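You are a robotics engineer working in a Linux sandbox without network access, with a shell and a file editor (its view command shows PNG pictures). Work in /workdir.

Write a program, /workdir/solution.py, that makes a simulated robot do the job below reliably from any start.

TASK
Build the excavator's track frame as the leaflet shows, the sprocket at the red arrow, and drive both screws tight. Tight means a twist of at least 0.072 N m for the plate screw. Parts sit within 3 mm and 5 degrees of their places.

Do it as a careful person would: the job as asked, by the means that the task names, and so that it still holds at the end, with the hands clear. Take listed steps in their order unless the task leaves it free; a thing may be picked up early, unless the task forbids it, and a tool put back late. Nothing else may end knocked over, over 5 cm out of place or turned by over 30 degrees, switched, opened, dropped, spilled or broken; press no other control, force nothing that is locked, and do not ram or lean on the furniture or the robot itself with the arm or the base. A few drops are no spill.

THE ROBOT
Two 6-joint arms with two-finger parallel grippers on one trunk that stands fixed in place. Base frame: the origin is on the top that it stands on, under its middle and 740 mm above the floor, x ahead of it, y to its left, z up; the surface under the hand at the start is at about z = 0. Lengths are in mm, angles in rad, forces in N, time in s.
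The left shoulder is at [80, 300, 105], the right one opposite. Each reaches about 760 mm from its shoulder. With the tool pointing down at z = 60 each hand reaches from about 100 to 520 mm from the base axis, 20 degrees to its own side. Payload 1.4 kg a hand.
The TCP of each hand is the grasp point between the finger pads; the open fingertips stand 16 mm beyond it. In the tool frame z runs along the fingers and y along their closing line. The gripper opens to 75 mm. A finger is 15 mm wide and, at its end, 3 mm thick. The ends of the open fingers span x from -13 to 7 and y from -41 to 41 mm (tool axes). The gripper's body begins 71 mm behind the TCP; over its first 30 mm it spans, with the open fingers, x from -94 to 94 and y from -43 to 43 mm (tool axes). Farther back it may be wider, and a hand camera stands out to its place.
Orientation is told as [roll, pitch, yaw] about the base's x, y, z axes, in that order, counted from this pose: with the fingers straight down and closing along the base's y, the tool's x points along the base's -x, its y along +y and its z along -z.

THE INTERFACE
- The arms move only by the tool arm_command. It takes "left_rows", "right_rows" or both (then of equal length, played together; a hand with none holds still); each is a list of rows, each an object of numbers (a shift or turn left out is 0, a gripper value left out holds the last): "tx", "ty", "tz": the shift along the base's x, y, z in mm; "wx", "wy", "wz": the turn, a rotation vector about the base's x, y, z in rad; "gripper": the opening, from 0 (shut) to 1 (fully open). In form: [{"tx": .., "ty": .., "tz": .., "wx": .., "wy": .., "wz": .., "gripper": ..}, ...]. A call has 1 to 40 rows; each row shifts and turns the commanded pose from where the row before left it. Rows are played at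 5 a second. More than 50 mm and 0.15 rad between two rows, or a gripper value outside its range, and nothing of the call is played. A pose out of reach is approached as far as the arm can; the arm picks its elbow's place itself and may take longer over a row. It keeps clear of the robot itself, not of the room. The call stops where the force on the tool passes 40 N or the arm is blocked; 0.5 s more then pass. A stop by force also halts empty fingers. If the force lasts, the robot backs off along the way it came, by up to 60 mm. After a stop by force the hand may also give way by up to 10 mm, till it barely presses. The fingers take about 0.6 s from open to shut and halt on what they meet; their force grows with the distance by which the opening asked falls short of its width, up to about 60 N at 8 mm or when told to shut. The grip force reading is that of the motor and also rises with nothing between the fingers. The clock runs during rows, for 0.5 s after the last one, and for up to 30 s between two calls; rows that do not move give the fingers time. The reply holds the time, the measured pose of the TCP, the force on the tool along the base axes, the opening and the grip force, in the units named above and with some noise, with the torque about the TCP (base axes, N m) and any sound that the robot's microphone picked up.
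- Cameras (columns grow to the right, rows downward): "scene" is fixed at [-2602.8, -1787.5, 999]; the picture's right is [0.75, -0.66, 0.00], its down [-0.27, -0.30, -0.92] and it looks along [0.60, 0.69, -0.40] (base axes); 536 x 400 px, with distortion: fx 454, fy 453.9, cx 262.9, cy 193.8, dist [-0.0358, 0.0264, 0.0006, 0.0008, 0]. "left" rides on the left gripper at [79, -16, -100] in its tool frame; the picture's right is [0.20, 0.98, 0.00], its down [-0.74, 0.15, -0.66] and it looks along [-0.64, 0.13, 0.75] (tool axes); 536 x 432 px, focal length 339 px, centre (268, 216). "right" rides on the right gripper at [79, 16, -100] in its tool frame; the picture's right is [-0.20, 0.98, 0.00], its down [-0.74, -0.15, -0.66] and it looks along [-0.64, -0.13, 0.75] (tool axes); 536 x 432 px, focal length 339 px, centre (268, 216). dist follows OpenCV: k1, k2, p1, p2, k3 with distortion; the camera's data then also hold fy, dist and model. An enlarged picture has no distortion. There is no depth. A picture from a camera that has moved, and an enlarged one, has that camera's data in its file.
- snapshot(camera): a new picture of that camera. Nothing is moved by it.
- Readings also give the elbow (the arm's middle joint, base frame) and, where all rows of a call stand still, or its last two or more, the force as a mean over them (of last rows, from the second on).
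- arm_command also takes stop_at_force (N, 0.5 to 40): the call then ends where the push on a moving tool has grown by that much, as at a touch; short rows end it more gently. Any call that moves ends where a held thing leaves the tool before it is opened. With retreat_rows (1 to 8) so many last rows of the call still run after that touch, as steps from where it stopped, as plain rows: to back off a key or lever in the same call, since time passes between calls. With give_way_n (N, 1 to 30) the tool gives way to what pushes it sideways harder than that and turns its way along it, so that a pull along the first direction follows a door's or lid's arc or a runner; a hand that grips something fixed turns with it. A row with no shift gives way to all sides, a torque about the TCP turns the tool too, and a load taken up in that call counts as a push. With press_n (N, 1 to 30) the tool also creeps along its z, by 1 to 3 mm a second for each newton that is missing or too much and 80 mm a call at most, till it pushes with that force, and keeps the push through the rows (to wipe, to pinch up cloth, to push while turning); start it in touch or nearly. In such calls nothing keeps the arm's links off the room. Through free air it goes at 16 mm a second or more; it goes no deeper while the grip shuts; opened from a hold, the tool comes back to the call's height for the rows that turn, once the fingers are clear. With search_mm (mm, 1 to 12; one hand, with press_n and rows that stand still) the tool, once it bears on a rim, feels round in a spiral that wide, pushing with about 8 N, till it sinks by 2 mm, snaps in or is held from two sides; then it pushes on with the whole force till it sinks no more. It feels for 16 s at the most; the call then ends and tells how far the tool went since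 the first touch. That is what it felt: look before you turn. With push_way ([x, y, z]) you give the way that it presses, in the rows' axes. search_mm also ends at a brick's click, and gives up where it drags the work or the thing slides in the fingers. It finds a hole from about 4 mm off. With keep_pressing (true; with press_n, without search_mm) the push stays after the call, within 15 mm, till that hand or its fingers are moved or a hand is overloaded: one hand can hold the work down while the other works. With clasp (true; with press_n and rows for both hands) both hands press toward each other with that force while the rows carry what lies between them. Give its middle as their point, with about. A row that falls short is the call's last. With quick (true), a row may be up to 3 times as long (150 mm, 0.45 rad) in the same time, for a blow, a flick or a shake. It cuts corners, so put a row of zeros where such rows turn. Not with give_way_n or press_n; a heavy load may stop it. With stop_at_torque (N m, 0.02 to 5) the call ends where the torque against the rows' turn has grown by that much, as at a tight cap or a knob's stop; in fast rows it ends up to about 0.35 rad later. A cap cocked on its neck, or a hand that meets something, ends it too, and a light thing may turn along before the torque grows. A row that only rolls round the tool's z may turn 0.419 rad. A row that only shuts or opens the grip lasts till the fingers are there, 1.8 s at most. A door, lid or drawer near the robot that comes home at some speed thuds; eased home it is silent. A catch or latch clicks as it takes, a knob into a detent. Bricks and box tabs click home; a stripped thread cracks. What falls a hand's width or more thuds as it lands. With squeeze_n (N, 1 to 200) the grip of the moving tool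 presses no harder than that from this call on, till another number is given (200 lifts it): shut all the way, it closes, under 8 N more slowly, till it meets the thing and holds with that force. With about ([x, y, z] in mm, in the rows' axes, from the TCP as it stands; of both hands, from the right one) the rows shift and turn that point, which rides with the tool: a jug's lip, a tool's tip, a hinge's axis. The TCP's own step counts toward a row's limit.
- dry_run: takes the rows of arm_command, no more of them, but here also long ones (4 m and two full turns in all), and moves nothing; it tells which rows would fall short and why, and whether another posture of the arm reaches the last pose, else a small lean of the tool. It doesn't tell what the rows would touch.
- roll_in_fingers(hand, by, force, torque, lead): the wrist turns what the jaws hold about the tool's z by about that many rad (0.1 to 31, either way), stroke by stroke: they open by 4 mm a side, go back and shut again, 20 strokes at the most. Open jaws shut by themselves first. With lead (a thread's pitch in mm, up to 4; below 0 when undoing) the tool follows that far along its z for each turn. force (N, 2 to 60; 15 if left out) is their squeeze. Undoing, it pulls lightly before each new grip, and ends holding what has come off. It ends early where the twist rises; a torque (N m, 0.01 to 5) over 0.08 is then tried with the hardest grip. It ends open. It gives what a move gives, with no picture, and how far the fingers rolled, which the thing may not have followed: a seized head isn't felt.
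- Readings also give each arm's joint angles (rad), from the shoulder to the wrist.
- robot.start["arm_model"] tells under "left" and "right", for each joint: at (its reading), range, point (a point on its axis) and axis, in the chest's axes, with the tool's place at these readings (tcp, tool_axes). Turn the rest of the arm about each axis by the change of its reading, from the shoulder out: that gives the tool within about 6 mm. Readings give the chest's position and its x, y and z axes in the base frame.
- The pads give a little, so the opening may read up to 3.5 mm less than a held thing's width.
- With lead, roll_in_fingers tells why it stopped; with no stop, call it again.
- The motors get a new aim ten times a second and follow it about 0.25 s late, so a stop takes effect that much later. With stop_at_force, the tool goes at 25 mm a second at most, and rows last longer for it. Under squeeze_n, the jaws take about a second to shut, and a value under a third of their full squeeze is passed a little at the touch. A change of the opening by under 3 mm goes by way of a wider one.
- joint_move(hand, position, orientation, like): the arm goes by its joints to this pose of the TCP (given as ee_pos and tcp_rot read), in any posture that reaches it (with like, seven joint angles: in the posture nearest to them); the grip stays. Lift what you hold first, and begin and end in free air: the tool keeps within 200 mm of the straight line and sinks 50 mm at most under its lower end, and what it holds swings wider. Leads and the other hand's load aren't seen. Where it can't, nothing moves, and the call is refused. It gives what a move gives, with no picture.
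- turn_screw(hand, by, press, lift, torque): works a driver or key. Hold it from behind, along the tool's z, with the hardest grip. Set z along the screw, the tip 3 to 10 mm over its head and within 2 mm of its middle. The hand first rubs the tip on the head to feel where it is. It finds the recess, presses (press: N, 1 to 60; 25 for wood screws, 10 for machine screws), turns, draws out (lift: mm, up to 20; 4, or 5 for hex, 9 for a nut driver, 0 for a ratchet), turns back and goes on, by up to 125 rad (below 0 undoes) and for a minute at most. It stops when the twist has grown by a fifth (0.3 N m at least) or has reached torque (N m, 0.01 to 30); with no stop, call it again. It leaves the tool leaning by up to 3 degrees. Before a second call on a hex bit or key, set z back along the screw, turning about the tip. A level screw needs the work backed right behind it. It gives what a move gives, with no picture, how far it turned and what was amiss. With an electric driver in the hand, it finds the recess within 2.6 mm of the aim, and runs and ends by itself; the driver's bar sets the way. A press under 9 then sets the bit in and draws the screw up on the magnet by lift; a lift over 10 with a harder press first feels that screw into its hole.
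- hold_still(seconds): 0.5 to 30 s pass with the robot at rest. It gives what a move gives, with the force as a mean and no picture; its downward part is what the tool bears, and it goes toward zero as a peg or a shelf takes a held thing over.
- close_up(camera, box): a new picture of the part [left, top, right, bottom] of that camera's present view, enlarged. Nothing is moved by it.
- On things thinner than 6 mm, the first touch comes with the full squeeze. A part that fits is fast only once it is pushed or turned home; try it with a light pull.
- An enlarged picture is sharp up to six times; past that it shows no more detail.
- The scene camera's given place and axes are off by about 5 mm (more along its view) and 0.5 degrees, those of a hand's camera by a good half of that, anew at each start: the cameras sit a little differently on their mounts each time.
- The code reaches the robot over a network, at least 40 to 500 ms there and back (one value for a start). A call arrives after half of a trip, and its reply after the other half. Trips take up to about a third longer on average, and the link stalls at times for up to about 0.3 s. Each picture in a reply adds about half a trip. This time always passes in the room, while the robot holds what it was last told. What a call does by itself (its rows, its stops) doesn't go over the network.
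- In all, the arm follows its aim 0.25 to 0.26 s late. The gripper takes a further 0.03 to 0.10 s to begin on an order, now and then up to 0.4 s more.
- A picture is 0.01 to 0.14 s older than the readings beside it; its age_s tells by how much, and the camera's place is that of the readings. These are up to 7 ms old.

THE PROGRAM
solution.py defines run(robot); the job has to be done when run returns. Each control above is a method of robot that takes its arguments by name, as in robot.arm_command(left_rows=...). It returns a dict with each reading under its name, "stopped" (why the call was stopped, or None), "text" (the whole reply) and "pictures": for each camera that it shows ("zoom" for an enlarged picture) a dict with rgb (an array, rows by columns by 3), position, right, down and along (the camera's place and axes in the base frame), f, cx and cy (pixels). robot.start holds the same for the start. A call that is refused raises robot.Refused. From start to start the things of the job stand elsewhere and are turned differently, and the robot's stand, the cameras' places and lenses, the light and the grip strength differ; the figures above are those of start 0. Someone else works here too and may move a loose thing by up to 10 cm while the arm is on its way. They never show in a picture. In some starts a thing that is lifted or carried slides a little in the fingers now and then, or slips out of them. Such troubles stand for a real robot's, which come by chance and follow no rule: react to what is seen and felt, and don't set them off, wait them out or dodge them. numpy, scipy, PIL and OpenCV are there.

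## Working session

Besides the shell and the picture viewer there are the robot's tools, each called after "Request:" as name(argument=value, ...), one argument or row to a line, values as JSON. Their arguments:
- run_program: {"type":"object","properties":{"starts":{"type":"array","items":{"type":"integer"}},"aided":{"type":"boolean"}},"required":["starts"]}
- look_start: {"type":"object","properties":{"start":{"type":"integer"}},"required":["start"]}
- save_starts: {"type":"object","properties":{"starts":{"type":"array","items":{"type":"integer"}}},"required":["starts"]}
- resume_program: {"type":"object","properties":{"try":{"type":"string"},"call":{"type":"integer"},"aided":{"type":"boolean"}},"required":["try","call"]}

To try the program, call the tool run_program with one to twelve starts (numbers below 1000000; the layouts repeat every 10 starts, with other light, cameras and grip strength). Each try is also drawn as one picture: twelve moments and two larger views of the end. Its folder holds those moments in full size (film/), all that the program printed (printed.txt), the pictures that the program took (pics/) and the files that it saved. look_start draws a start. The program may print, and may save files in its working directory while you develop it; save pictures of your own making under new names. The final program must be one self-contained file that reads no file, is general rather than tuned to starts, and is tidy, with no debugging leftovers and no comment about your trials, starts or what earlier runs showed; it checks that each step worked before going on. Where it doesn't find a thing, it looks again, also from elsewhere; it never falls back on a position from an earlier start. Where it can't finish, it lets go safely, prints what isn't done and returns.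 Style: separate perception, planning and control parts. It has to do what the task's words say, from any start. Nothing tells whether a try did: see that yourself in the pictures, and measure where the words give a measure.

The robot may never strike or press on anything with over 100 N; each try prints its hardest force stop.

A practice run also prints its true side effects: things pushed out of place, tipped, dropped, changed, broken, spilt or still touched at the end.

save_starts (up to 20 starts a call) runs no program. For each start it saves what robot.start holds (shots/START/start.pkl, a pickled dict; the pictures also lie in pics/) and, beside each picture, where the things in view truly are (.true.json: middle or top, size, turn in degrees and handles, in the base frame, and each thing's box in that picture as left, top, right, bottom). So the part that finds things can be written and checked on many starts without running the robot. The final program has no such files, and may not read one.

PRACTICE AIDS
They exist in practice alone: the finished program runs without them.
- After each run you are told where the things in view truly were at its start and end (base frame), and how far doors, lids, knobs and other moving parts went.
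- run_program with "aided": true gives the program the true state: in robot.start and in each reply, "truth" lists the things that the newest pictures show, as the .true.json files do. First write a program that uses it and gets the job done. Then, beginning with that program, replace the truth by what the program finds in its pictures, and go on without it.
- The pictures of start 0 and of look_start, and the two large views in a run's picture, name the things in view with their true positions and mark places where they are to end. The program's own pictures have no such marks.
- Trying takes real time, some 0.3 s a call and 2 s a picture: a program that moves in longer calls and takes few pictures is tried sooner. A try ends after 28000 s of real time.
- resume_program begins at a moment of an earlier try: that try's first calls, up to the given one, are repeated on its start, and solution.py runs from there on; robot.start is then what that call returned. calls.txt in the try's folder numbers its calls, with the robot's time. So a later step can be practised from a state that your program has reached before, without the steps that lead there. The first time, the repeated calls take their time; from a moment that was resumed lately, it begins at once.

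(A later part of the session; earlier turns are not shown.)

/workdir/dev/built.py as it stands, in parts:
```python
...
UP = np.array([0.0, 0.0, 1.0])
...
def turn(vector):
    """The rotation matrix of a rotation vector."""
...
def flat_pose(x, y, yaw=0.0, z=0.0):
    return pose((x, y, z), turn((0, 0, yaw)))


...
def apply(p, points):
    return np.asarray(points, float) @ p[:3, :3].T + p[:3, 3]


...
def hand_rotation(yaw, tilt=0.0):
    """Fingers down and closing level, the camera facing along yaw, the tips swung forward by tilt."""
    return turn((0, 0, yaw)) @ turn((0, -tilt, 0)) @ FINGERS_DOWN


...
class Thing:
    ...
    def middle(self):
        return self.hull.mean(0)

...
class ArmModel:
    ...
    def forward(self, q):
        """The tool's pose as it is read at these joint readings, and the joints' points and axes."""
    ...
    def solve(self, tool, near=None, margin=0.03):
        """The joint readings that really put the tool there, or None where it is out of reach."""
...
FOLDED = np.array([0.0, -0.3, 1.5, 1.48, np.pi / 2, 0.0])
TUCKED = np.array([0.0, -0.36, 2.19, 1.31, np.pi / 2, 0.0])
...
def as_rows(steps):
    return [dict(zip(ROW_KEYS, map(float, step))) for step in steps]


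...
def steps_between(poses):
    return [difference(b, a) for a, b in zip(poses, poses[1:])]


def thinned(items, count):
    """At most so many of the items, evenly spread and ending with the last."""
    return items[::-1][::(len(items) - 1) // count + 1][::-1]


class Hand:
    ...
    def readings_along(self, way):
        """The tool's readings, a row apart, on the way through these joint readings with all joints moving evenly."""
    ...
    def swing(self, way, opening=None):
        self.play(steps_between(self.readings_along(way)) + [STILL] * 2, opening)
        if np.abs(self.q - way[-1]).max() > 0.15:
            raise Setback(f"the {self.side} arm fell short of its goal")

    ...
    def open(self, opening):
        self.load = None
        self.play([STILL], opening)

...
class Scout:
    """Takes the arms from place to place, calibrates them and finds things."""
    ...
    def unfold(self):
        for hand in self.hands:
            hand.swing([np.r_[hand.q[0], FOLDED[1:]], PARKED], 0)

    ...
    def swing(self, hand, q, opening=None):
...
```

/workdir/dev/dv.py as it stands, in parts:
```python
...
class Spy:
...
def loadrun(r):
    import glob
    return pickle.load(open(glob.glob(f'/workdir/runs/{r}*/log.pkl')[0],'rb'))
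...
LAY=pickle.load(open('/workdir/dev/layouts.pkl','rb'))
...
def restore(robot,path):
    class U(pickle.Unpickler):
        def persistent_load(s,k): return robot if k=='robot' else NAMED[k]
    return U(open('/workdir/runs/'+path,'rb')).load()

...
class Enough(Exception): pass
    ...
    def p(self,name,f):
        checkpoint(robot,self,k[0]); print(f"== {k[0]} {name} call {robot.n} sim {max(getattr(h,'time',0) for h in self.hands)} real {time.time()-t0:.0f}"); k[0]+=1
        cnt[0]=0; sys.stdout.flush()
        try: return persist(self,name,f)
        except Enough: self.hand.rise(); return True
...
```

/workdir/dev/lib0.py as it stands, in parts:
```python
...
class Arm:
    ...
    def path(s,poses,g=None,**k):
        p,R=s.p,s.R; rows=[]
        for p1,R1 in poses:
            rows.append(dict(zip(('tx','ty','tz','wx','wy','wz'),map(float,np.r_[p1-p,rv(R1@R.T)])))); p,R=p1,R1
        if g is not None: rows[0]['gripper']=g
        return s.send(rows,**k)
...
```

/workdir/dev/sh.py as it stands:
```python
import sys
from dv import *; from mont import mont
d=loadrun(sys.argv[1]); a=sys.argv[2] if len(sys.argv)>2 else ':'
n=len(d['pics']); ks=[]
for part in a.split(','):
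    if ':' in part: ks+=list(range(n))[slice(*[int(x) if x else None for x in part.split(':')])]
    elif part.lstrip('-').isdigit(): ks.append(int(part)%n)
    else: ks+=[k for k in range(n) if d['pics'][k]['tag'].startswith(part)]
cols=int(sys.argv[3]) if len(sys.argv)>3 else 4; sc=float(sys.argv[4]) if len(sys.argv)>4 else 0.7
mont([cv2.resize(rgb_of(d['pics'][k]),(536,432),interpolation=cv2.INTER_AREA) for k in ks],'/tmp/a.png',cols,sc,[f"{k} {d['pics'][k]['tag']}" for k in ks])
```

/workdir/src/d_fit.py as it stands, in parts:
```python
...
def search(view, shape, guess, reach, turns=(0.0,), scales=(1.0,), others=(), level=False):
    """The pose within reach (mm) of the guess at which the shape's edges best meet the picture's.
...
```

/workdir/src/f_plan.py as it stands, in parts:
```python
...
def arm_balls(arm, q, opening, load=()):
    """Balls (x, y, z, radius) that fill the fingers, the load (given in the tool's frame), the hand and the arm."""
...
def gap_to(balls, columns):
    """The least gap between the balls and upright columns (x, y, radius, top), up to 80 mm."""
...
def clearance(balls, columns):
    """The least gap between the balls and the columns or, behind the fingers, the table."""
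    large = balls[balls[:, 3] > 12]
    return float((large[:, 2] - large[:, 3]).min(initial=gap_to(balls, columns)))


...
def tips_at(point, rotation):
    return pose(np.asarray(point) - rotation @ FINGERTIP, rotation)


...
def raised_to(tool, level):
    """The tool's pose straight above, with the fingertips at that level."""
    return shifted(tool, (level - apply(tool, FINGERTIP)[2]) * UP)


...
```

View /tmp/a.png

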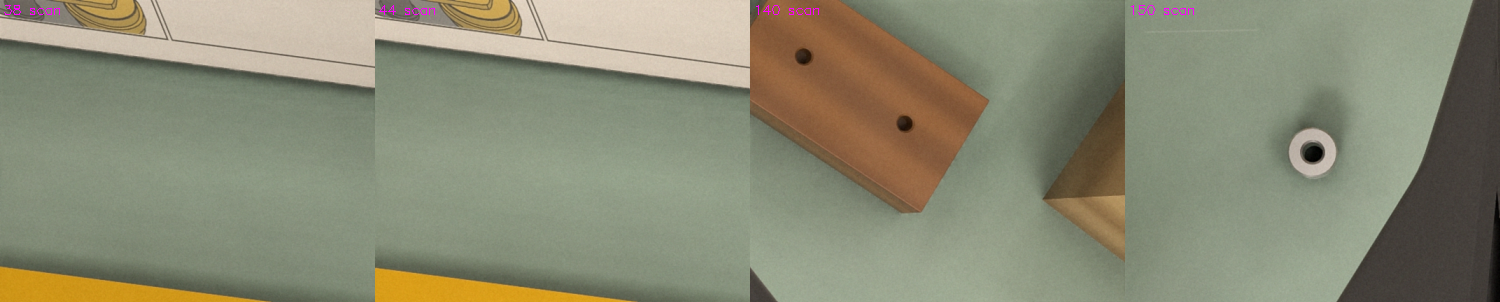

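```bash
cd /workdir/dev; export OMP_NUM_THREADS=1; python t_id.py 038_start1{0,1,6,8} 046_start2{1,2,3,4,6,7,8,9} 046_start30 2>&1 | grep '???' | grep -v " st "; grep -h "INJECTED" ../runs/038*/printed.txt | cut -c1-80
```

```text
10 163 carrier roller LY ??? [ 311. -458.    8.] share 0.38 least 0.26 n 66 sight 1.00 around 0.82 inside 0.59
10 184 carrier roller LY ??? [ 346. -133.    8.] share 0.86 least 0.78 n 116 sight 1.00 around 1.00 inside 0.27
10 200 carrier roller LY ??? [ 346. -466.    8.] share 0.78 least 0.69 n 104 sight 1.00 around 1.00 inside 0.34
10 212 carrier roller LY ??? [ 347. -130.    8.] share 0.83 least 0.77 n 112 sight 1.00 around 0.99 inside 0.30
10 232 carrier roller LY ??? [ 345. -466.    8.] share 0.77 least 0.67 n 103 sight 1.00 around 1.00 inside 0.34
10 243 carrier roller LY ??? [ 347. -132.    8.] share 0.84 least 0.77 n 113 sight 1.00 around 0.96 inside 0.30
10 264 carrier roller LY ??? [ 344. -466.    8.] share 0.74 least 0.65 n 99 sight 1.00 around 1.00 inside 0.34
10 276 carrier roller LY ??? [ 348. -131.    8.] share 0.83 least 0.76 n 112 sight 1.00 around 0.99 inside 0.30
10 294 carrier roller LY ??? [ 347. -466.    8.] share 0.74 least 0.63 n 103 sight 1.00 around 1.00 inside 0.34
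10 525 plate screw    LY ??? [ 421. -123.    4.] share 0.72 least 0.60 n 28 sight 0.44 around 1.00 inside 0.12
10 684 plate screw    LY ??? [ 421. -123.    4.] share 0.72 least 0.49 n 31 sight 0.50 around 0.93 inside 0.04
10 846 plate screw    LY ??? [ 423. -121.    4.] share 0.62 least 0.21 n 25 sight 0.44 around 1.00 inside 0.17
10 1004 plate screw    LY ??? [ 420. -127.    4.] share 1.00 least 0.74 n 39 sight 0.44 around 0.99 inside 0.01
10 1067 plate screw    LY ??? [ 422. -137.    4.] share 0.49 least 0.19 n 20 sight 0.50 around 0.56 inside 0.00
11 115 plate screw    LY ??? [ 472. -131.    4.] share 0.43 least 0.32 n 61 sight 1.00 around 0.27 inside 0.10
11 183 carrier roller LY ??? [410. -80.   8.] share 0.65 least 0.64 n 116 sight 1.00 around 0.54 inside 0.00
16 72 plate screw    LY ??? [ 410. -334.    4.] share 0.47 least 0.11 n 75 sight 1.00 around 0.75 inside 1.00
16 184 plate screw    LY ??? [573. 177.   4.] share 0.68 least 0.11 n 104 sight 1.00 around 0.57 inside 0.58
16 215 carrier roller LY ??? [459.  21.   8.] share 0.97 least 0.93 n 169 sight 1.00 around 0.84 inside 0.28
16 222 carrier roller LY ??? [461.  23.   8.] share 0.94 least 0.87 n 164 sight 1.00 around 0.81 inside 0.25
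16 231 carrier roller LY ??? [460.  22.   8.] share 0.94 least 0.87 n 164 sight 1.00 around 0.81 inside 0.25
16 237 carrier roller LY ??? [461.  23.   8.] share 0.95 least 0.90 n 166 sight 1.00 around 0.81 inside 0.25
16 243 carrier roller LY ??? [460.  21.   8.] share 0.95 least 0.87 n 129 sight 1.00 around 0.84 inside 0.29
16 254 carrier roller LY ??? [203. -12.   8.] share 0.68 least 0.61 n 108 sight 0.88 around 1.00 inside 0.35
18 45 plate screw    LY ??? [ 596. -240.    4.] share 0.71 least 0.47 n 20 sight 0.31 around 1.00 inside 0.04
18 67 plate screw    LY ??? [ 596. -241.    4.] share 0.91 least 0.60 n 31 sight 0.34 around 1.00 inside 0.01
18 197 plate screw    LY ??? [ 469. -262.    4.] share 0.66 least 0.60 n 92 sight 1.00 around 1.00 inside 0.41
18 199 track roller   LY ??? [ 523. -218.   12.] share 0.54 least 0.41 n 89 sight 1.00 around 0.49 inside 0.00
27 38 plate screw    LY ??? [ 402. -367.    3.] share 0.69 least 0.07 n 113 sight 1.00 around 0.62 inside 0.68
27 39 plate screw    LY ??? [ 402. -382.    3.] share 0.72 least 0.01 n 119 sight 1.00 around 0.62 inside 0.68
  INJECTED DROP rise axle bush [ 338. -204.   64.]
  INJECTED DROP rise track roller [ 310. -374.   63.]
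  INJECTED DROP rise carrier roller [ 298. -439.   63.]
  INJECTED DROP rise plate screw [ 494. -363.   64.]
  INJECTED DROP rise axle bush [250.  -7.  64.]
  INJECTED DROP rise idler wheel [ 367. -392.   68.]
  INJECTED DROP rise track roller [ 185. -202.   64.]
  INJECTED DROP rise side plate [393. -32.  75.]
  INJECTED DROP rise plate screw [ 546. -102.   63.]
  INJECTED DROP rise axle bush [233. 129.  65.]
  INJECTED DROP rise drive sprocket [187. -18.  59.]
  INJECTED DROP rise track roller [331. 240.  66.]
  INJECTED DROP rise carrier roller [483.  18.  65.]
  INJECTED DROP rise axle bush [ 173. -322.   68.]
  INJECTED DROP rise track roller [245. 217.  61.]
  INJECTED DROP rise carrier roller [ 315. -462.   62.]
  INJECTED DROP rise side plate [339.  -8.  74.]
  INJECTED DROP rise plate screw [ 473. -251.   68.]
```

```bash
cd /workdir/dev; cat t_l5.py; sed -n 1,40p ../runs/039_start5/solution.py; python - <<'E'
from dv import *
for t in LAY[5]:
    print(t['name'][:28].ljust(28),np.round(t.get('centre',0),1),t.get('size'),t.get('yaw'),t.get('foot_top_z'))
E
```

```text
from dv import *; import glob
J=restore(None,'ck_l5.pkl'); arm=J.hands[0].arm
tool=tips_at((111,-393,10),hand_rotation(0.1,-0.1))
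for r in sorted(glob.glob('/workdir/runs/046_*/ck_2.pkl')+glob.glob('/workdir/runs/03[68]_*/ck_2.pkl')):
    a=restore(None,r[14:]).hands[0].arm; q=a.solve(tool)
    if q is None: print(r,None); continue
    rd=a.forward(q)[0]; print(r[14:25],(apply(rd,FINGERTIP)-apply(tool,FINGERTIP)).round(1),np.degrees(difference(rd,tool)[3:]).round(1),a.errors[21:24].round(1))
arm.errors=arm.USUAL_ERRORS
B=flat_pose(225,-482,np.radians(-65))
block=[(*apply(B,(x,y,0))[:2],4,70) for x in np.linspace(-91,91,47) for y in np.linspace(-31,31,17)]
C=np.array(block+[(207,-445,21,226),(243,-520,16,196),(60,-300,45,130)])
def worst(q,op):
    Bs=arm_balls(arm,q,op); g=[(gap_to(Bs[i:i+1],C),i) for i in range(len(Bs))]; g,i=min(g)
    c=min((C[:-3],C[-3:-1],C[-1:]),key=lambda c:gap_to(Bs[i:i+1],c))[0]
    part='f' if i<32 else 'b' if i<48 else 'c' if i<52 else 'l'
    return f"{g:3.0f}{part}{ {130:'B',226:'D',70:'T'}.get(int(c[3]),'?')}"
ys=np.arange(-105,61,15)
for lev,op in((10,38),(15,32)):
  print(lev,op,''.join(f'{y:8d}' for y in ys))
  for tilt in (.3,.15,0,-.15,-.3,-.45,-.6):
    s=''
    for yaw in ys:
        t=tips_at((111,-393,lev),hand_rotation(np.radians(yaw),tilt)); q=arm.solve(t)
        if q is None: s+='       .'; continue
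        up=sum(arm.solve(raised_to(t,z),q) is not None for z in (30,50,75))
        s+=f'  {worst(q,op)}{up}'
    print(f'{tilt:5.2f}',s)
track frame                  [  35. -124.   18.] [268.0, 56.0, 36.0] 175.0 [0.0, 36.0]
side plate                   [265. -63.  16.] [268.0, 56.0, 4.0] -93.0 [14.0, 18.0]
plate screw                  [ 348. -279.    8.] [9.0, 9.0, 16.0] 124.0 [0.0, 16.0]
plate screw                  [ 355. -380.    8.] [9.0, 9.0, 16.0] 179.0 [0.0, 16.0]
track frame leaflet          [ 499. -153.  133.] [420.0, 193.0, 265.0] -96.0 [0.0, 265.0]
screw block                  [ 280. -295.   10.] [80.0, 44.0, 19.0] -90.0 [0.0, 19.0]
box of shims                 [558. 247.  25.] [104.0, 70.0, 50.0] -88.0 [0.0, 50.0]
box of track bolts           [550. 383.  29.] [112.0, 70.0, 58.0] -89.0 [0.0, 58.0]
electric cross screwdriver   [ 207. -445.  159.] [42.0, 42.0, 134.0] -65.0 [92.0, 226.0]
tool block                   [ 225. -482.   35.] [190.0, 70.0, 70.0] -65.0 [0.0, 70.0]
cross screwdriver            [ 243. -520.  101.] [32.0, 28.0, 190.0] -65.0 [6.0, 196.0]
axle bush                    [-64.  56.  12.] [19.0, 19.0, 23.0] 50.0 [0.0, 23.0]
axle bush                    [ 69. 132.  12.] [19.0, 19.0, 23.0] -142.0 [0.0, 23.0]
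idler wheel                  [ 158. -281.   10.] [53.0, 53.0, 20.0] 49.0 [0.0, 20.0]
carrier roller               [179. -49.  12.] [16.0, 16.0, 23.0] -147.0 [0.0, 23.0]
carrier roller               [ 197. -101.   12.] [16.0, 16.0, 23.0] -174.0 [0.0, 23.0]
plate rest                   [265. -63.   7.] [120.0, 40.0, 14.0] -93.0 [0.0, 14.0]
drive sprocket               [132.  27.  10.] [58.0, 58.0, 20.0] 165.0 [0.0, 20.0]
track roller                 [316. 129.  12.] [24.0, 24.0, 23.0] 151.0 [0.0, 23.0]
track roller                 [189. 206.  12.] [24.0, 24.0, 23.0] -93.0 [0.0, 23.0]
track roller                 [ 100. -455.   12.] [24.0, 24.0, 23.0] 114.0 [0.0, 23.0]
track roller                 [ 111. -393.   12.] [24.0, 24.0, 23.0] -113.0 [0.0, 23.0]
way bar (green end pushed in [ 202. -447.  108.] None None Nonesed: can't read ../runs/039_start5/solution.py: No such file or directory
```

```bash
cd /workdir/dev; python - <<'E'
from dv import *
d=loadrun('047_start35')
print([(k,p['side'][0]) for k,p in enumerate(d['pics']) if p['tag']=='overlook'][:30])
E
grep -n "route\|== " ../runs/047_start35/printed.txt | cut -c1-220 | head -40; python sh.py 047_start35 0,1,2 3 1.0
```

```text
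[(0, 'r'), (1, 'r'), (2, 'r'), (3, 'r'), (4, 'r'), (5, 'r'), (19, 'r'), (27, 'r'), (31, 'r'), (35, 'r'), (43, 'r'), (50, 'r'), (54, 'r'), (61, 'r'), (64, 'r'), (65, 'r'), (70, 'r'), (74, 'r'), (78, 'l'), (79, 'l'), (80, 'l'), (81, 'l'), (82, 'l'), (83, 'l'), (94, 'l'), (114, 'l'), (184, 'r'), (189, 'r'), (191, 'r'), (198, 'r')]
1:== 0 finding the frame and the parts call 0 sim 0.0 real 0
66:== 1 fitting part 1 (axle bush) call 304 sim 384.9 real 448
67:    route DIRECT 18 right [ 68. 131.  11.] lies False pick q [ 1.62  0.61  1.42  1.16  1.55 -1.73] yaw -166 gap 19 merit 19+18 tilt 0.00 put q [ 0.99 -0.03  2.25  0.98  1.54 -0.03] gap 8 at [ 156. -132.   30.]
80:== 2 fitting part 2 (axle bush) call 378 sim 480.7 real 527
81:    route RELAY 7 left [-64.  57.  12.] lies False pick q [ 2.44  0.26  2.07  0.98  1.96 -1.17] yaw 153 gap 9 merit 10+12 tilt 0.45 put q [0.65 0.13 2.27 0.71 1.09 1.66] gap 13 at [208.  42.  23.]
90:    route DIRECT 18 right [206.  38.  12.] lies False pick q [ 1.12  0.61  1.43  1.16  1.55 -0.01] yaw 67 gap 18 merit 21+17 tilt 0.00 put q [ 2.32  0.03  2.18  0.98  1.55 -0.67] gap 9 at [ -88. -111.   30.]
103:== 3 fitting part 3 (drive sprocket) call 517 sim 650.1 real 690
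104:    route DIRECT 21 right [131.  27.  10.] lies False pick q [ 1.31  0.46  1.64  1.1   1.55 -0.01] yaw 78 gap 46 merit 21+21 tilt 0.00 put q [ 0.99 -0.04  2.23  1.01  1.54 -0.03] gap 17 at [ 155. -132.   38.]
143:== 4 fitting part 4 (idler wheel) call 767 sim 912.5 real 1085
144:    route DIRECT 15 right [ 157. -280.   10.] lies False pick q [-0.08 -0.02  2.41  1.12  1.48  0.27] yaw -19 gap 11 merit 14+16 tilt 0.30 put q [ 2.43  0.29  1.98  1.17  1.72 -0.54] gap 16 at [ -93. -110.   27.]
157:== 5 fitting part 5 (track roller) call 859 sim 1002.4 real 1188
158:    route DIRECT 19 right [  97. -454.   12.] lies False pick q [-1.33 -0.16  2.39  0.98  1.56  0.3 ] yaw -91 gap 24 merit 21+18 tilt 0.00 put q [ 1.49 -0.26  2.43  1.02  1.54 -1.65] gap 14 at [ 104. -108.   31.]
171:== 6 fitting part 6 (track roller) call 954 sim 1110.0 real 1294
172:    route DIRECT 14 right [316. 131.  11.] lies False pick q [1.   0.87 0.98 1.05 1.54 0.  ] yaw 59 gap 57 merit 17+13 tilt 0.30 put q [ 1.47 -0.35  2.49  0.82  1.36 -0.59] gap 9 at [  60. -108.   30.]
185:== 7 fitting part 7 (track roller) call 1045 sim 1196.6 real 1387
186:    route DIRECT 13 right [187. 207.  11.] lies False pick q [1.12 0.9  1.02 1.18 1.26 1.93] yaw -44 gap 45 merit 14+13 tilt 0.30 put q [ 1.25 -0.12  2.42  0.99  1.25  1.29] gap 10 at [  17. -100.   30.]
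199:== 8 fitting part 8 (track roller) call 1110 sim 1271.6 real 1473
200:    shoving_route none
201:    route none
302:    shoving_route none
303:    route none
405:    shoving_route none
406:    route none
```

View /tmp/a.png

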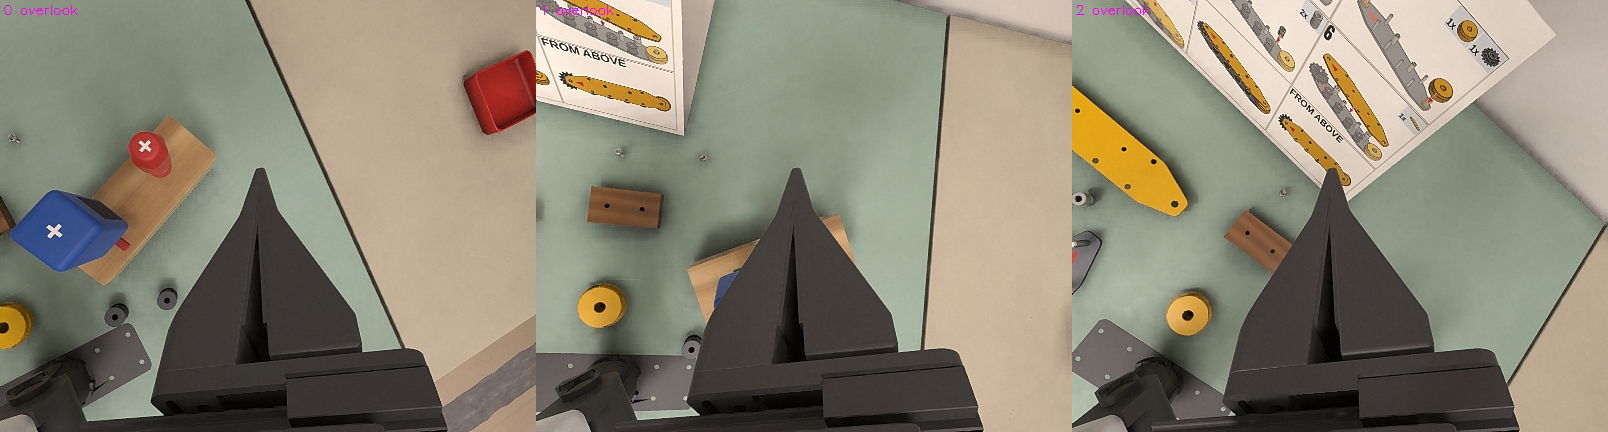

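```bash
cd /workdir/runs; ls 039_start5 028_start5 029_start5 030_start5; head -c 2500 039_start5/printed.txt; grep -h -m3 "fall short" 0[23]*_start5/printed.txt | cut -c1-700 | head -5; cat 030_start5/solution.py | head -50
```

```text
028_start5:
pics

029_start5:
calls.txt
film
film.png
log.pkl
pics
printed.txt
solution.py

030_start5:
calls.txt
film
film.png
log.pkl
pics
printed.txt
solution.py

039_start5:
pics
1 2.373727321624756 0.5401935239808731 1.8919475245689283 0.0 10 36 right hand would fall short: row 23, 24, 25, 26, 27, 28, 29, 30, 31, 32, 33, 34, 35, 36 (row 23: the arm would meet the robot's body; short by 5.0 mm and 0.0 rad; no clear posture reaches the last pose from here)
61 25.316685438156128 1.4312406116693588 0.1227357920475125 0.6 75 28 right hand would fall short: row 9, 10, 11, 12, 13, 14, 15, 16, 17, 18, 19, 20, 21, 22, 23, 24, 25, 26, 27, 28 (row 9: the arm would meet the robot's body; short by 10.0 mm and 0.0 rad; no clear posture reaches the last pose from here)
241 97.33459830284119 0.8599614611638924 -1.1967873742708182 -0.6 75 34 right hand would fall short: row 29, 30, 31, 32, 33, 34 (row 29: the arm would meet the robot's body; short by 9.0 mm and 0.0 rad; no clear posture reaches the last pose from here)
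import sys; sys.path.insert(0,'/workdir/dev')
from dv import *
import re
def run(robot):
    S=Scout(robot); S.unfold(); H=S.hands[0]; arm=H.arm; arm.errors=np.zeros(30); out=[]
    def probe(qs):
        R=[H.read]+[arm.forward(q)[0] for q in qs]
        rows=[dict(zip(ROW_KEYS,map(float,difference(b,a)))) for a,b in zip(R,R[1:])]
        return robot.dry_run(right_rows=rows)['text']
    H.swing([FOLDED+(0.7,0,0,0,0,0)],30)
    for z in (15,40,75,150,250):
      for r in (110,130,150,170,190,210,230):
        line=[]
        for yaw in (-1.9,-1.4,-0.9,-0.45,0,0.45,0.9,1.4,1.9):
            qs=[]; q=None; azs=np.linspace(0.7,2.45,36)
            for az in azs:
                q=arm.solve(tips_at(arm.base+r*heading(az)+z*UP,hand_rotation(az+yaw,0)),q)
                if q is None: break
                qs.append(q)
            if len(qs)<4: line.append('  -  '); continue
            qs=[H.q+(qs[0]-H.q)*s for s in (0.2,0.4,0.6,0.8)]+qs
            txt=probe(qs); out.append(dict(r=r,yaw=yaw,z=z,qs=qs,txt=txt))
            m=re.search(r'\(row (\d+):',txt); n=int(m.group(1))-1 if m else None
            line.append(' ok  ' if n is None else 'self ' if n<=4 else f'{azs[n-4]:.2f} ')
        print(z,r,' '.join(line))
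    pickle.dump(dict(start=robot.start,out=out),open('log.pkl','wb'))head: cannot open '039_start5/printed.txt' for reading: No such file or directory
```

```bash
cd /workdir/dev; cat > t_l5b.py <<'E'
from dv import *
J=restore(None,'047_start35/ck_8.pkl'); arm=J.hands[0].arm
print([(t.shape.name,t.middle.round()) for t in J.bench.loose if 'track' in t.shape.name], arm.errors.round(3))
B=flat_pose(225,-482,np.radians(-65))
block=[(*apply(B,(x,y,0))[:2],4,70) for x in np.linspace(-91,91,47) for y in np.linspace(-31,31,17) if abs(y)>30 or abs(x)>90 or x<-40]
drv=[(*apply(B,(-41+x,y,0))[:2],12,226) for x in(-9,0,9) for y in(-9,0,9)]
C=np.array(block+drv+[(243,-520,16,196)]); BASE=np.array([(60,-300,45,130)])
R=np.array([111,-393,0.])
def gap(t,op,lift=40):
    q=arm.solve(t)
    if q is None: return None
    hi=arm.solve(raised_to(t,lift),q)
    if hi is None: return None
    return min(clearance(arm_balls(arm,p,op),C) for p in (q,hi)),min(gap_to(arm_balls(arm,p,op),BASE) for p in (q,hi)),hi,q
out=[]
ys=np.arange(-135,76,15)
for roll in (-0.45,-0.3,-0.15,0,0.15,0.3):
  print(f'r{roll:5.2f}',''.join(f'{y:8d}' for y in ys))
  for tilt in (.3,.15,0,-.15,-.3,-.45,-.6):
    s=''
    for yaw in ys:
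        rot=hand_rotation(np.radians(yaw),tilt)@turn((roll,0,0))
        g=gap(tips_at(R+13*UP,rot),32)
        if not g: s+='       .'; continue
        s+=f' {g[0]:3.0f}/{g[1]:3.0f}' if min(g[:2])>0 else '       x'
        if min(g[:2])>0: out.append(dict(yaw=yaw,tilt=tilt,roll=roll,gap=g[:2],qs=g[2:]))
    print(f'{tilt:6.2f}',s)
print(len(out)); pickle.dump(out,open('l5c.pkl','wb'))
E
python t_l5b.py
```

```text
[('track roller', array([ 110., -393.,   12.]))] [  0.    -0.01  -0.    -0.06   0.02  -0.03   0.     0.    -0.     0.01   0.01  -0.     0.     0.    -0.     0.     0.    -0.    -0.    -0.01   0.   -14.26   2.79  -0.18   1.33   0.47  -0.54   0.
   0.     0.  ]
r-0.45     -135    -120    -105     -90     -75     -60     -45     -30     -15       0      15      30      45      60      75
  0.30        x       x       x       x       x       x  25/  6  24/ 33  20/ 40   7/ 42       x       x       .       .       .
  0.15        x       x       x       x       x       x  16/  5  13/ 31   9/ 45       x       x       x       x       x       x
  0.00        x       x       x       x       x       x   8/  7   1/ 30       x       x       x       x       x       x       x
 -0.15        x       x       x       x       x       x   3/ 17       x       x       x       x       x       x       x       x
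 -0.30   28/  5  28/  3  28/  3  28/  3  24/  7  13/ 17       x       x       x       x       x       x       x       x   0/ 19
 -0.45   19/ 12  19/ 11  20/ 13  20/ 18  20/ 25  13/ 35       x       x       x       x       x       x       x       x   4/ 17
 -0.60    6/ 17   6/ 21   6/ 27   6/ 36   7/ 45   7/ 54       x       x       x       x       x       x       x       x   6/ 16
r-0.30     -135    -120    -105     -90     -75     -60     -45     -30     -15       0      15      30      45      60      75
  0.30        x       x       x       x       x       x       x  23/ 16  22/ 31   9/ 34       x       x       x       x       .
  0.15        x       x       x       x       x       x       x  12/ 13   8/ 37       x       x       x       x       x       x
  0.00        x  27/  9       x       x       x       x       x       x       x       x       x       x       x       x       x
 -0.15   30/  5  29/ 10       x       x       x       x       x       x       x       x       x       x       x       x   3/ 10
 -0.30   31/ 14  29/ 16  28/ 11  21/ 10  15/ 11   4/ 15       x       x       x       x       x       x       x       x   9/ 10
 -0.45   27/ 23  27/ 25  27/ 24  23/ 25  14/ 29   3/ 34       x       x       x       x       x       x       x       x  14/  8
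 -0.60   13/ 26  13/ 35  13/ 39  13/ 43  13/ 48   3/ 53       x       x       x       x       x       x       x   3/ 23  13/  7
r-0.15     -135    -120    -105     -90     -75     -60     -45     -30     -15       0      15      30      45      60      75
  0.30        x       x  18/  3       x       x       x       x       x  23/ 19  12/ 22   7/ 27       x       x       x       .
  0.15   17/  1  16/  6  16/  8       x       x       x       x       x   7/ 20       x       x       x       x       x       x
  0.00   23/  7  19/ 17  15/  7       x       x       x       x       x       x       x       x       x       x       x       x
 -0.15   29/ 15  23/ 27  17/ 13  12/  3   6/  1       x       x       x       x       x       x       x       x   0/ 15       x
 -0.30   30/ 24  27/ 32  20/ 23  12/ 17   6/ 14       x       x       x       x       x       x       x       x   4/ 14       x
 -0.45   30/ 30  29/ 39  24/ 36  15/ 33   5/ 32       x       x       x       x       x       x       x       x   8/ 13       x
 -0.60   18/ 34  18/ 42  19/ 45  18/ 48   6/ 52       x       x       x       x       x       x       x       x  12/ 14       x
r 0.00     -135    -120    -105     -90     -75     -60     -45     -30     -15       0      15      30      45      60      75
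  0.30    6/ 11   6/  8   9/  9   5/  4       x       x       x       x  22/  9  17/  9  10/ 13   5/ 16   4/ 12       .       .
  0.15   11/ 14   7/ 16   7/ 21   4/  2       x       x       x       x       x       x       x       x   3/ 12   7/  0       .
  0.00   17/ 19  11/ 26   6/ 25   6/  4       x       x       x       x       x       x       x       x   5/ 11   5/  0       x
 -0.15   24/ 27  16/ 36   8/ 29   3/ 14       x       x       x       x       x       x       x       x   2/ 12   7/  1       x
 -0.30   29/ 33  22/ 42  12/ 37   4/ 27       x       x       x       x       x       x       x       x   3/ 11       x       x
 -0.45   29/ 37  25/ 42  17/ 46   6/ 42       x       x       x       x       x       x       x       x   5/ 13  16/  0       x
 -0.60   23/ 40  23/ 43  20/ 46   9/ 50       x       x       x       x       x       x       x       x   8/ 16       x       x
r 0.15     -135    -120    -105     -90     -75     -60     -45     -30     -15       0      15      30      45      60      75
  0.30        x       x       x       x       x       x       x       x       x       x       x  12/  2       x       .       .
  0.15    6/ 28       x       x       x       x       x       x       x       x   8/  6   5/  2   7/  2       x       x       .
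  0.00   13/ 32   4/ 36       x       x       x       x       x       x       x       x       x   4/  2       x       x       x
 -0.15   20/ 36  10/ 43   1/ 45       x       x       x       x       x       x       x       x   5/  4       x       x       x
 -0.30   25/ 40  16/ 43   5/ 46       x       x       x       x       x       x       x       x   5/  9       x       x       x
 -0.45   28/ 41  20/ 43   9/ 47       x       x       x       x       x       x       x       x   5/ 15       x       x       x
 -0.60   19/ 42  19/ 44  13/ 47   1/ 51       x       x       x       x       x       x       x   5/ 19  17/  3       x       x
r 0.30     -135    -120    -105     -90     -75     -60     -45     -30     -15       0      15      30      45      60      75
  0.30        x       x       x       x       x       x       x       x       x       x       x       x       x       .       .
  0.15    2/ 37       x       x       x       x       x       x       x       x       x       x       x       x       .       .
  0.00    9/ 40       x       x       x       x       x       x       x       x       x       x       x       x       x       .
 -0.15   17/ 42   5/ 43       x       x       x       x       x       x       x       x   3/  2       x       x       x       x
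 -0.30   15/ 42  10/ 44       x       x       x       x       x       x       x       x       x       x       x       x       x
 -0.45   10/ 42  15/ 45   2/ 48       x       x       x       x       x       x       x       x  14/  2       x       x       x
 -0.60   13/ 43  14/ 45   6/ 49       x       x       x       x       x       x       x       x  13/  8       x       x       x
181
```

```bash
cd /workdir; cp solution.py dev/fallback_traced.py; cat > solution.py <<'E'
import sys; sys.path.insert(0,'/workdir/dev')
from dv import *
def run(robot):
    robot=Spy(robot); J=restore(robot,'047_start35/ck_8.pkl'); errors=J.hands[0].arm.errors
    S=Scout(robot); S.unfold(); H=S.hands[0]; arm=H.arm; arm.errors=errors
    H.swing([FOLDED+(-1.0,0,0,0,0,0)],32)
    R=np.array([111,-393,13.]); out=[]
    for roll,tilt,yaw in itertools.product((-0.6,-0.45,-0.3,-0.15,0,0.2),(.3,.15,0,-.15,-.3,-.45,-.6,-.75),range(-135,61,15)):
        if (yaw>-60 and tilt<0 and yaw<45 and roll!=0) or (yaw>=45 and roll not in(0,0.2)): continue
        rot=hand_rotation(np.radians(yaw),tilt)@turn((roll,0,0)); d=np.array([0.707,-0.707,0])
        far=tips_at(R+36*d,rot); q=arm.solve(far,margin=-0.1)
        if q is None: continue
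        hi=arm.solve(raised_to(far,60),q,margin=-0.1)
        if hi is None: continue
        lead=thinned(H.readings_along([np.r_[p[0],TUCKED[1:5],p[5]] for p in (H.q,hi)]+[hi])[1:],14)
        ds=np.arange(36,-25,-3.); rs=[]
        for s in ds:
            p=arm.solve(tips_at(R+s*d,rot),q,margin=-0.1)
            if p is None: break
            q=p; rs.append(arm.forward(q)[0])
        try: txt=robot.dry_run(right_rows=as_rows(steps_between([H.read]+lead+rs)))['text']
        except robot.Refused as e: txt='refused'
        m=re.search(r"fall short: row ([\d, ]+)",txt); rows=[int(r)-1-len(lead) for r in re.findall(r'\d+',m[1])] if m else []
        out.append(dict(roll=roll,tilt=tilt,yaw=yaw,ds=ds[:len(rs)],short=rows,rs=rs,txt=txt))
    pickle.dump(out,open('probe.pkl','wb')); print(len(out))
E
```

```text
(no output)
```

Request:
run_program(
  starts=[35],
  aided=true,
)

```text
start 35: the program ran to its end; ended at 166 s after 458 calls; force stops 0; side effects: none; picture: runs/048_start35/film.png
truly, at the start (base frame, mm): track frame middle [35.0, -124.0, 18.0], turned 175.0 degrees; side plate middle [265.0, -63.0, 16.0], turned -93.0 degrees; plate screw middle [348.0, -279.0, 8.0], turned 124.0 degrees; plate screw middle [355.0, -380.0, 8.0], turned 179.0 degrees; track frame leaflet middle [499.0, -153.0, 133.0], turned -96.0 degrees; screw block middle [280.0, -295.0, 10.0], turned -90.0 degrees; box of shims middle [558.0, 247.0, 25.0], turned -88.0 degrees; box of track bolts middle [550.0, 383.0, 29.0], turned -89.0 degrees; electric cross screwdriver middle [207.0, -445.0, 159.0], turned -65.0 degrees; tool block middle [225.0, -482.0, 35.0], turned -65.0 degrees; cross screwdriver middle [243.0, -520.0, 101.0], turned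 -65.0 degrees
truly, at the end (base frame, mm): track frame middle [35.0, -124.0, 18.0], turned 175.0 degrees; side plate middle [265.0, -63.0, 16.0], turned -93.0 degrees; electric cross screwdriver middle [207.0, -445.0, 159.0], turned -65.0 degrees; cross screwdriver middle [243.0, -520.0, 101.0], turned -65.0 degrees; tool block middle [225.0, -482.0, 35.0], turned -65.0 degrees; screw block middle [280.0, -295.0, 10.0], turned -90.0 degrees; box of track bolts middle [550.0, 383.0, 29.0], turned -89.0 degrees
455
```

```bash
cd /workdir; ls; wc -l src/*; ls dev | head -100; ls runs | tail -5
```

```text
dev
pics
runs
shots
solution.py
src
start0
      0 src/__pycache__
    133 src/a_geometry.py
    293 src/b_shapes.py
    148 src/c_arm.py
    283 src/d_fit.py
    216 src/e_scene.py
    402 src/f_plan.py
    253 src/g_hand.py
    241 src/h_bench.py
    563 src/i_job.py
   2532 total
__pycache__
arm20.pkl
ba.py
build.py
built.py
cal20.pkl
ck_l5.pkl
conv7.py
dv.py
dv_old.py
ed.py
errm.py
errm2.py
fallback_traced.py
geo.py
geo1.pkl
geo2.pkl
geo2.py
geo3.py
kin.py
l5c.pkl
lay.py
layouts.pkl
lib0.py
mont.py
poses0.pkl
poses3.pkl
s7.pkl
self.pkl
sh.py
src_old
src_v2
src_v3
src_v4
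src_v5
src_v6
src_v7
src_v8
sv.py
t1.py
t10.py
t11.py
t12.py
t13.py
t14.py
t15.py
t16.py
t17.py
t2.py
t20.py
t21.py
t22.py
t23.py
t24.py
t25.py
t3.py
t4.py
t5.py
t6.py
t7.py
t8.py
t9.py
t_a.py
t_b.py
t_b2.py
t_b3.py
t_c.py
t_carve.py
t_cock.py
t_id.py
t_l.py
t_l5.py
t_l5b.py
t_s.py
t_sag.py
t_sh.py
t_sh2.py
t_tr.py
traced.py
truecam.py
vis0.py
047_start38
047_start39
047_start40
048_start35
ck_l5.pklwc: src/__pycache__: Is a directory
```

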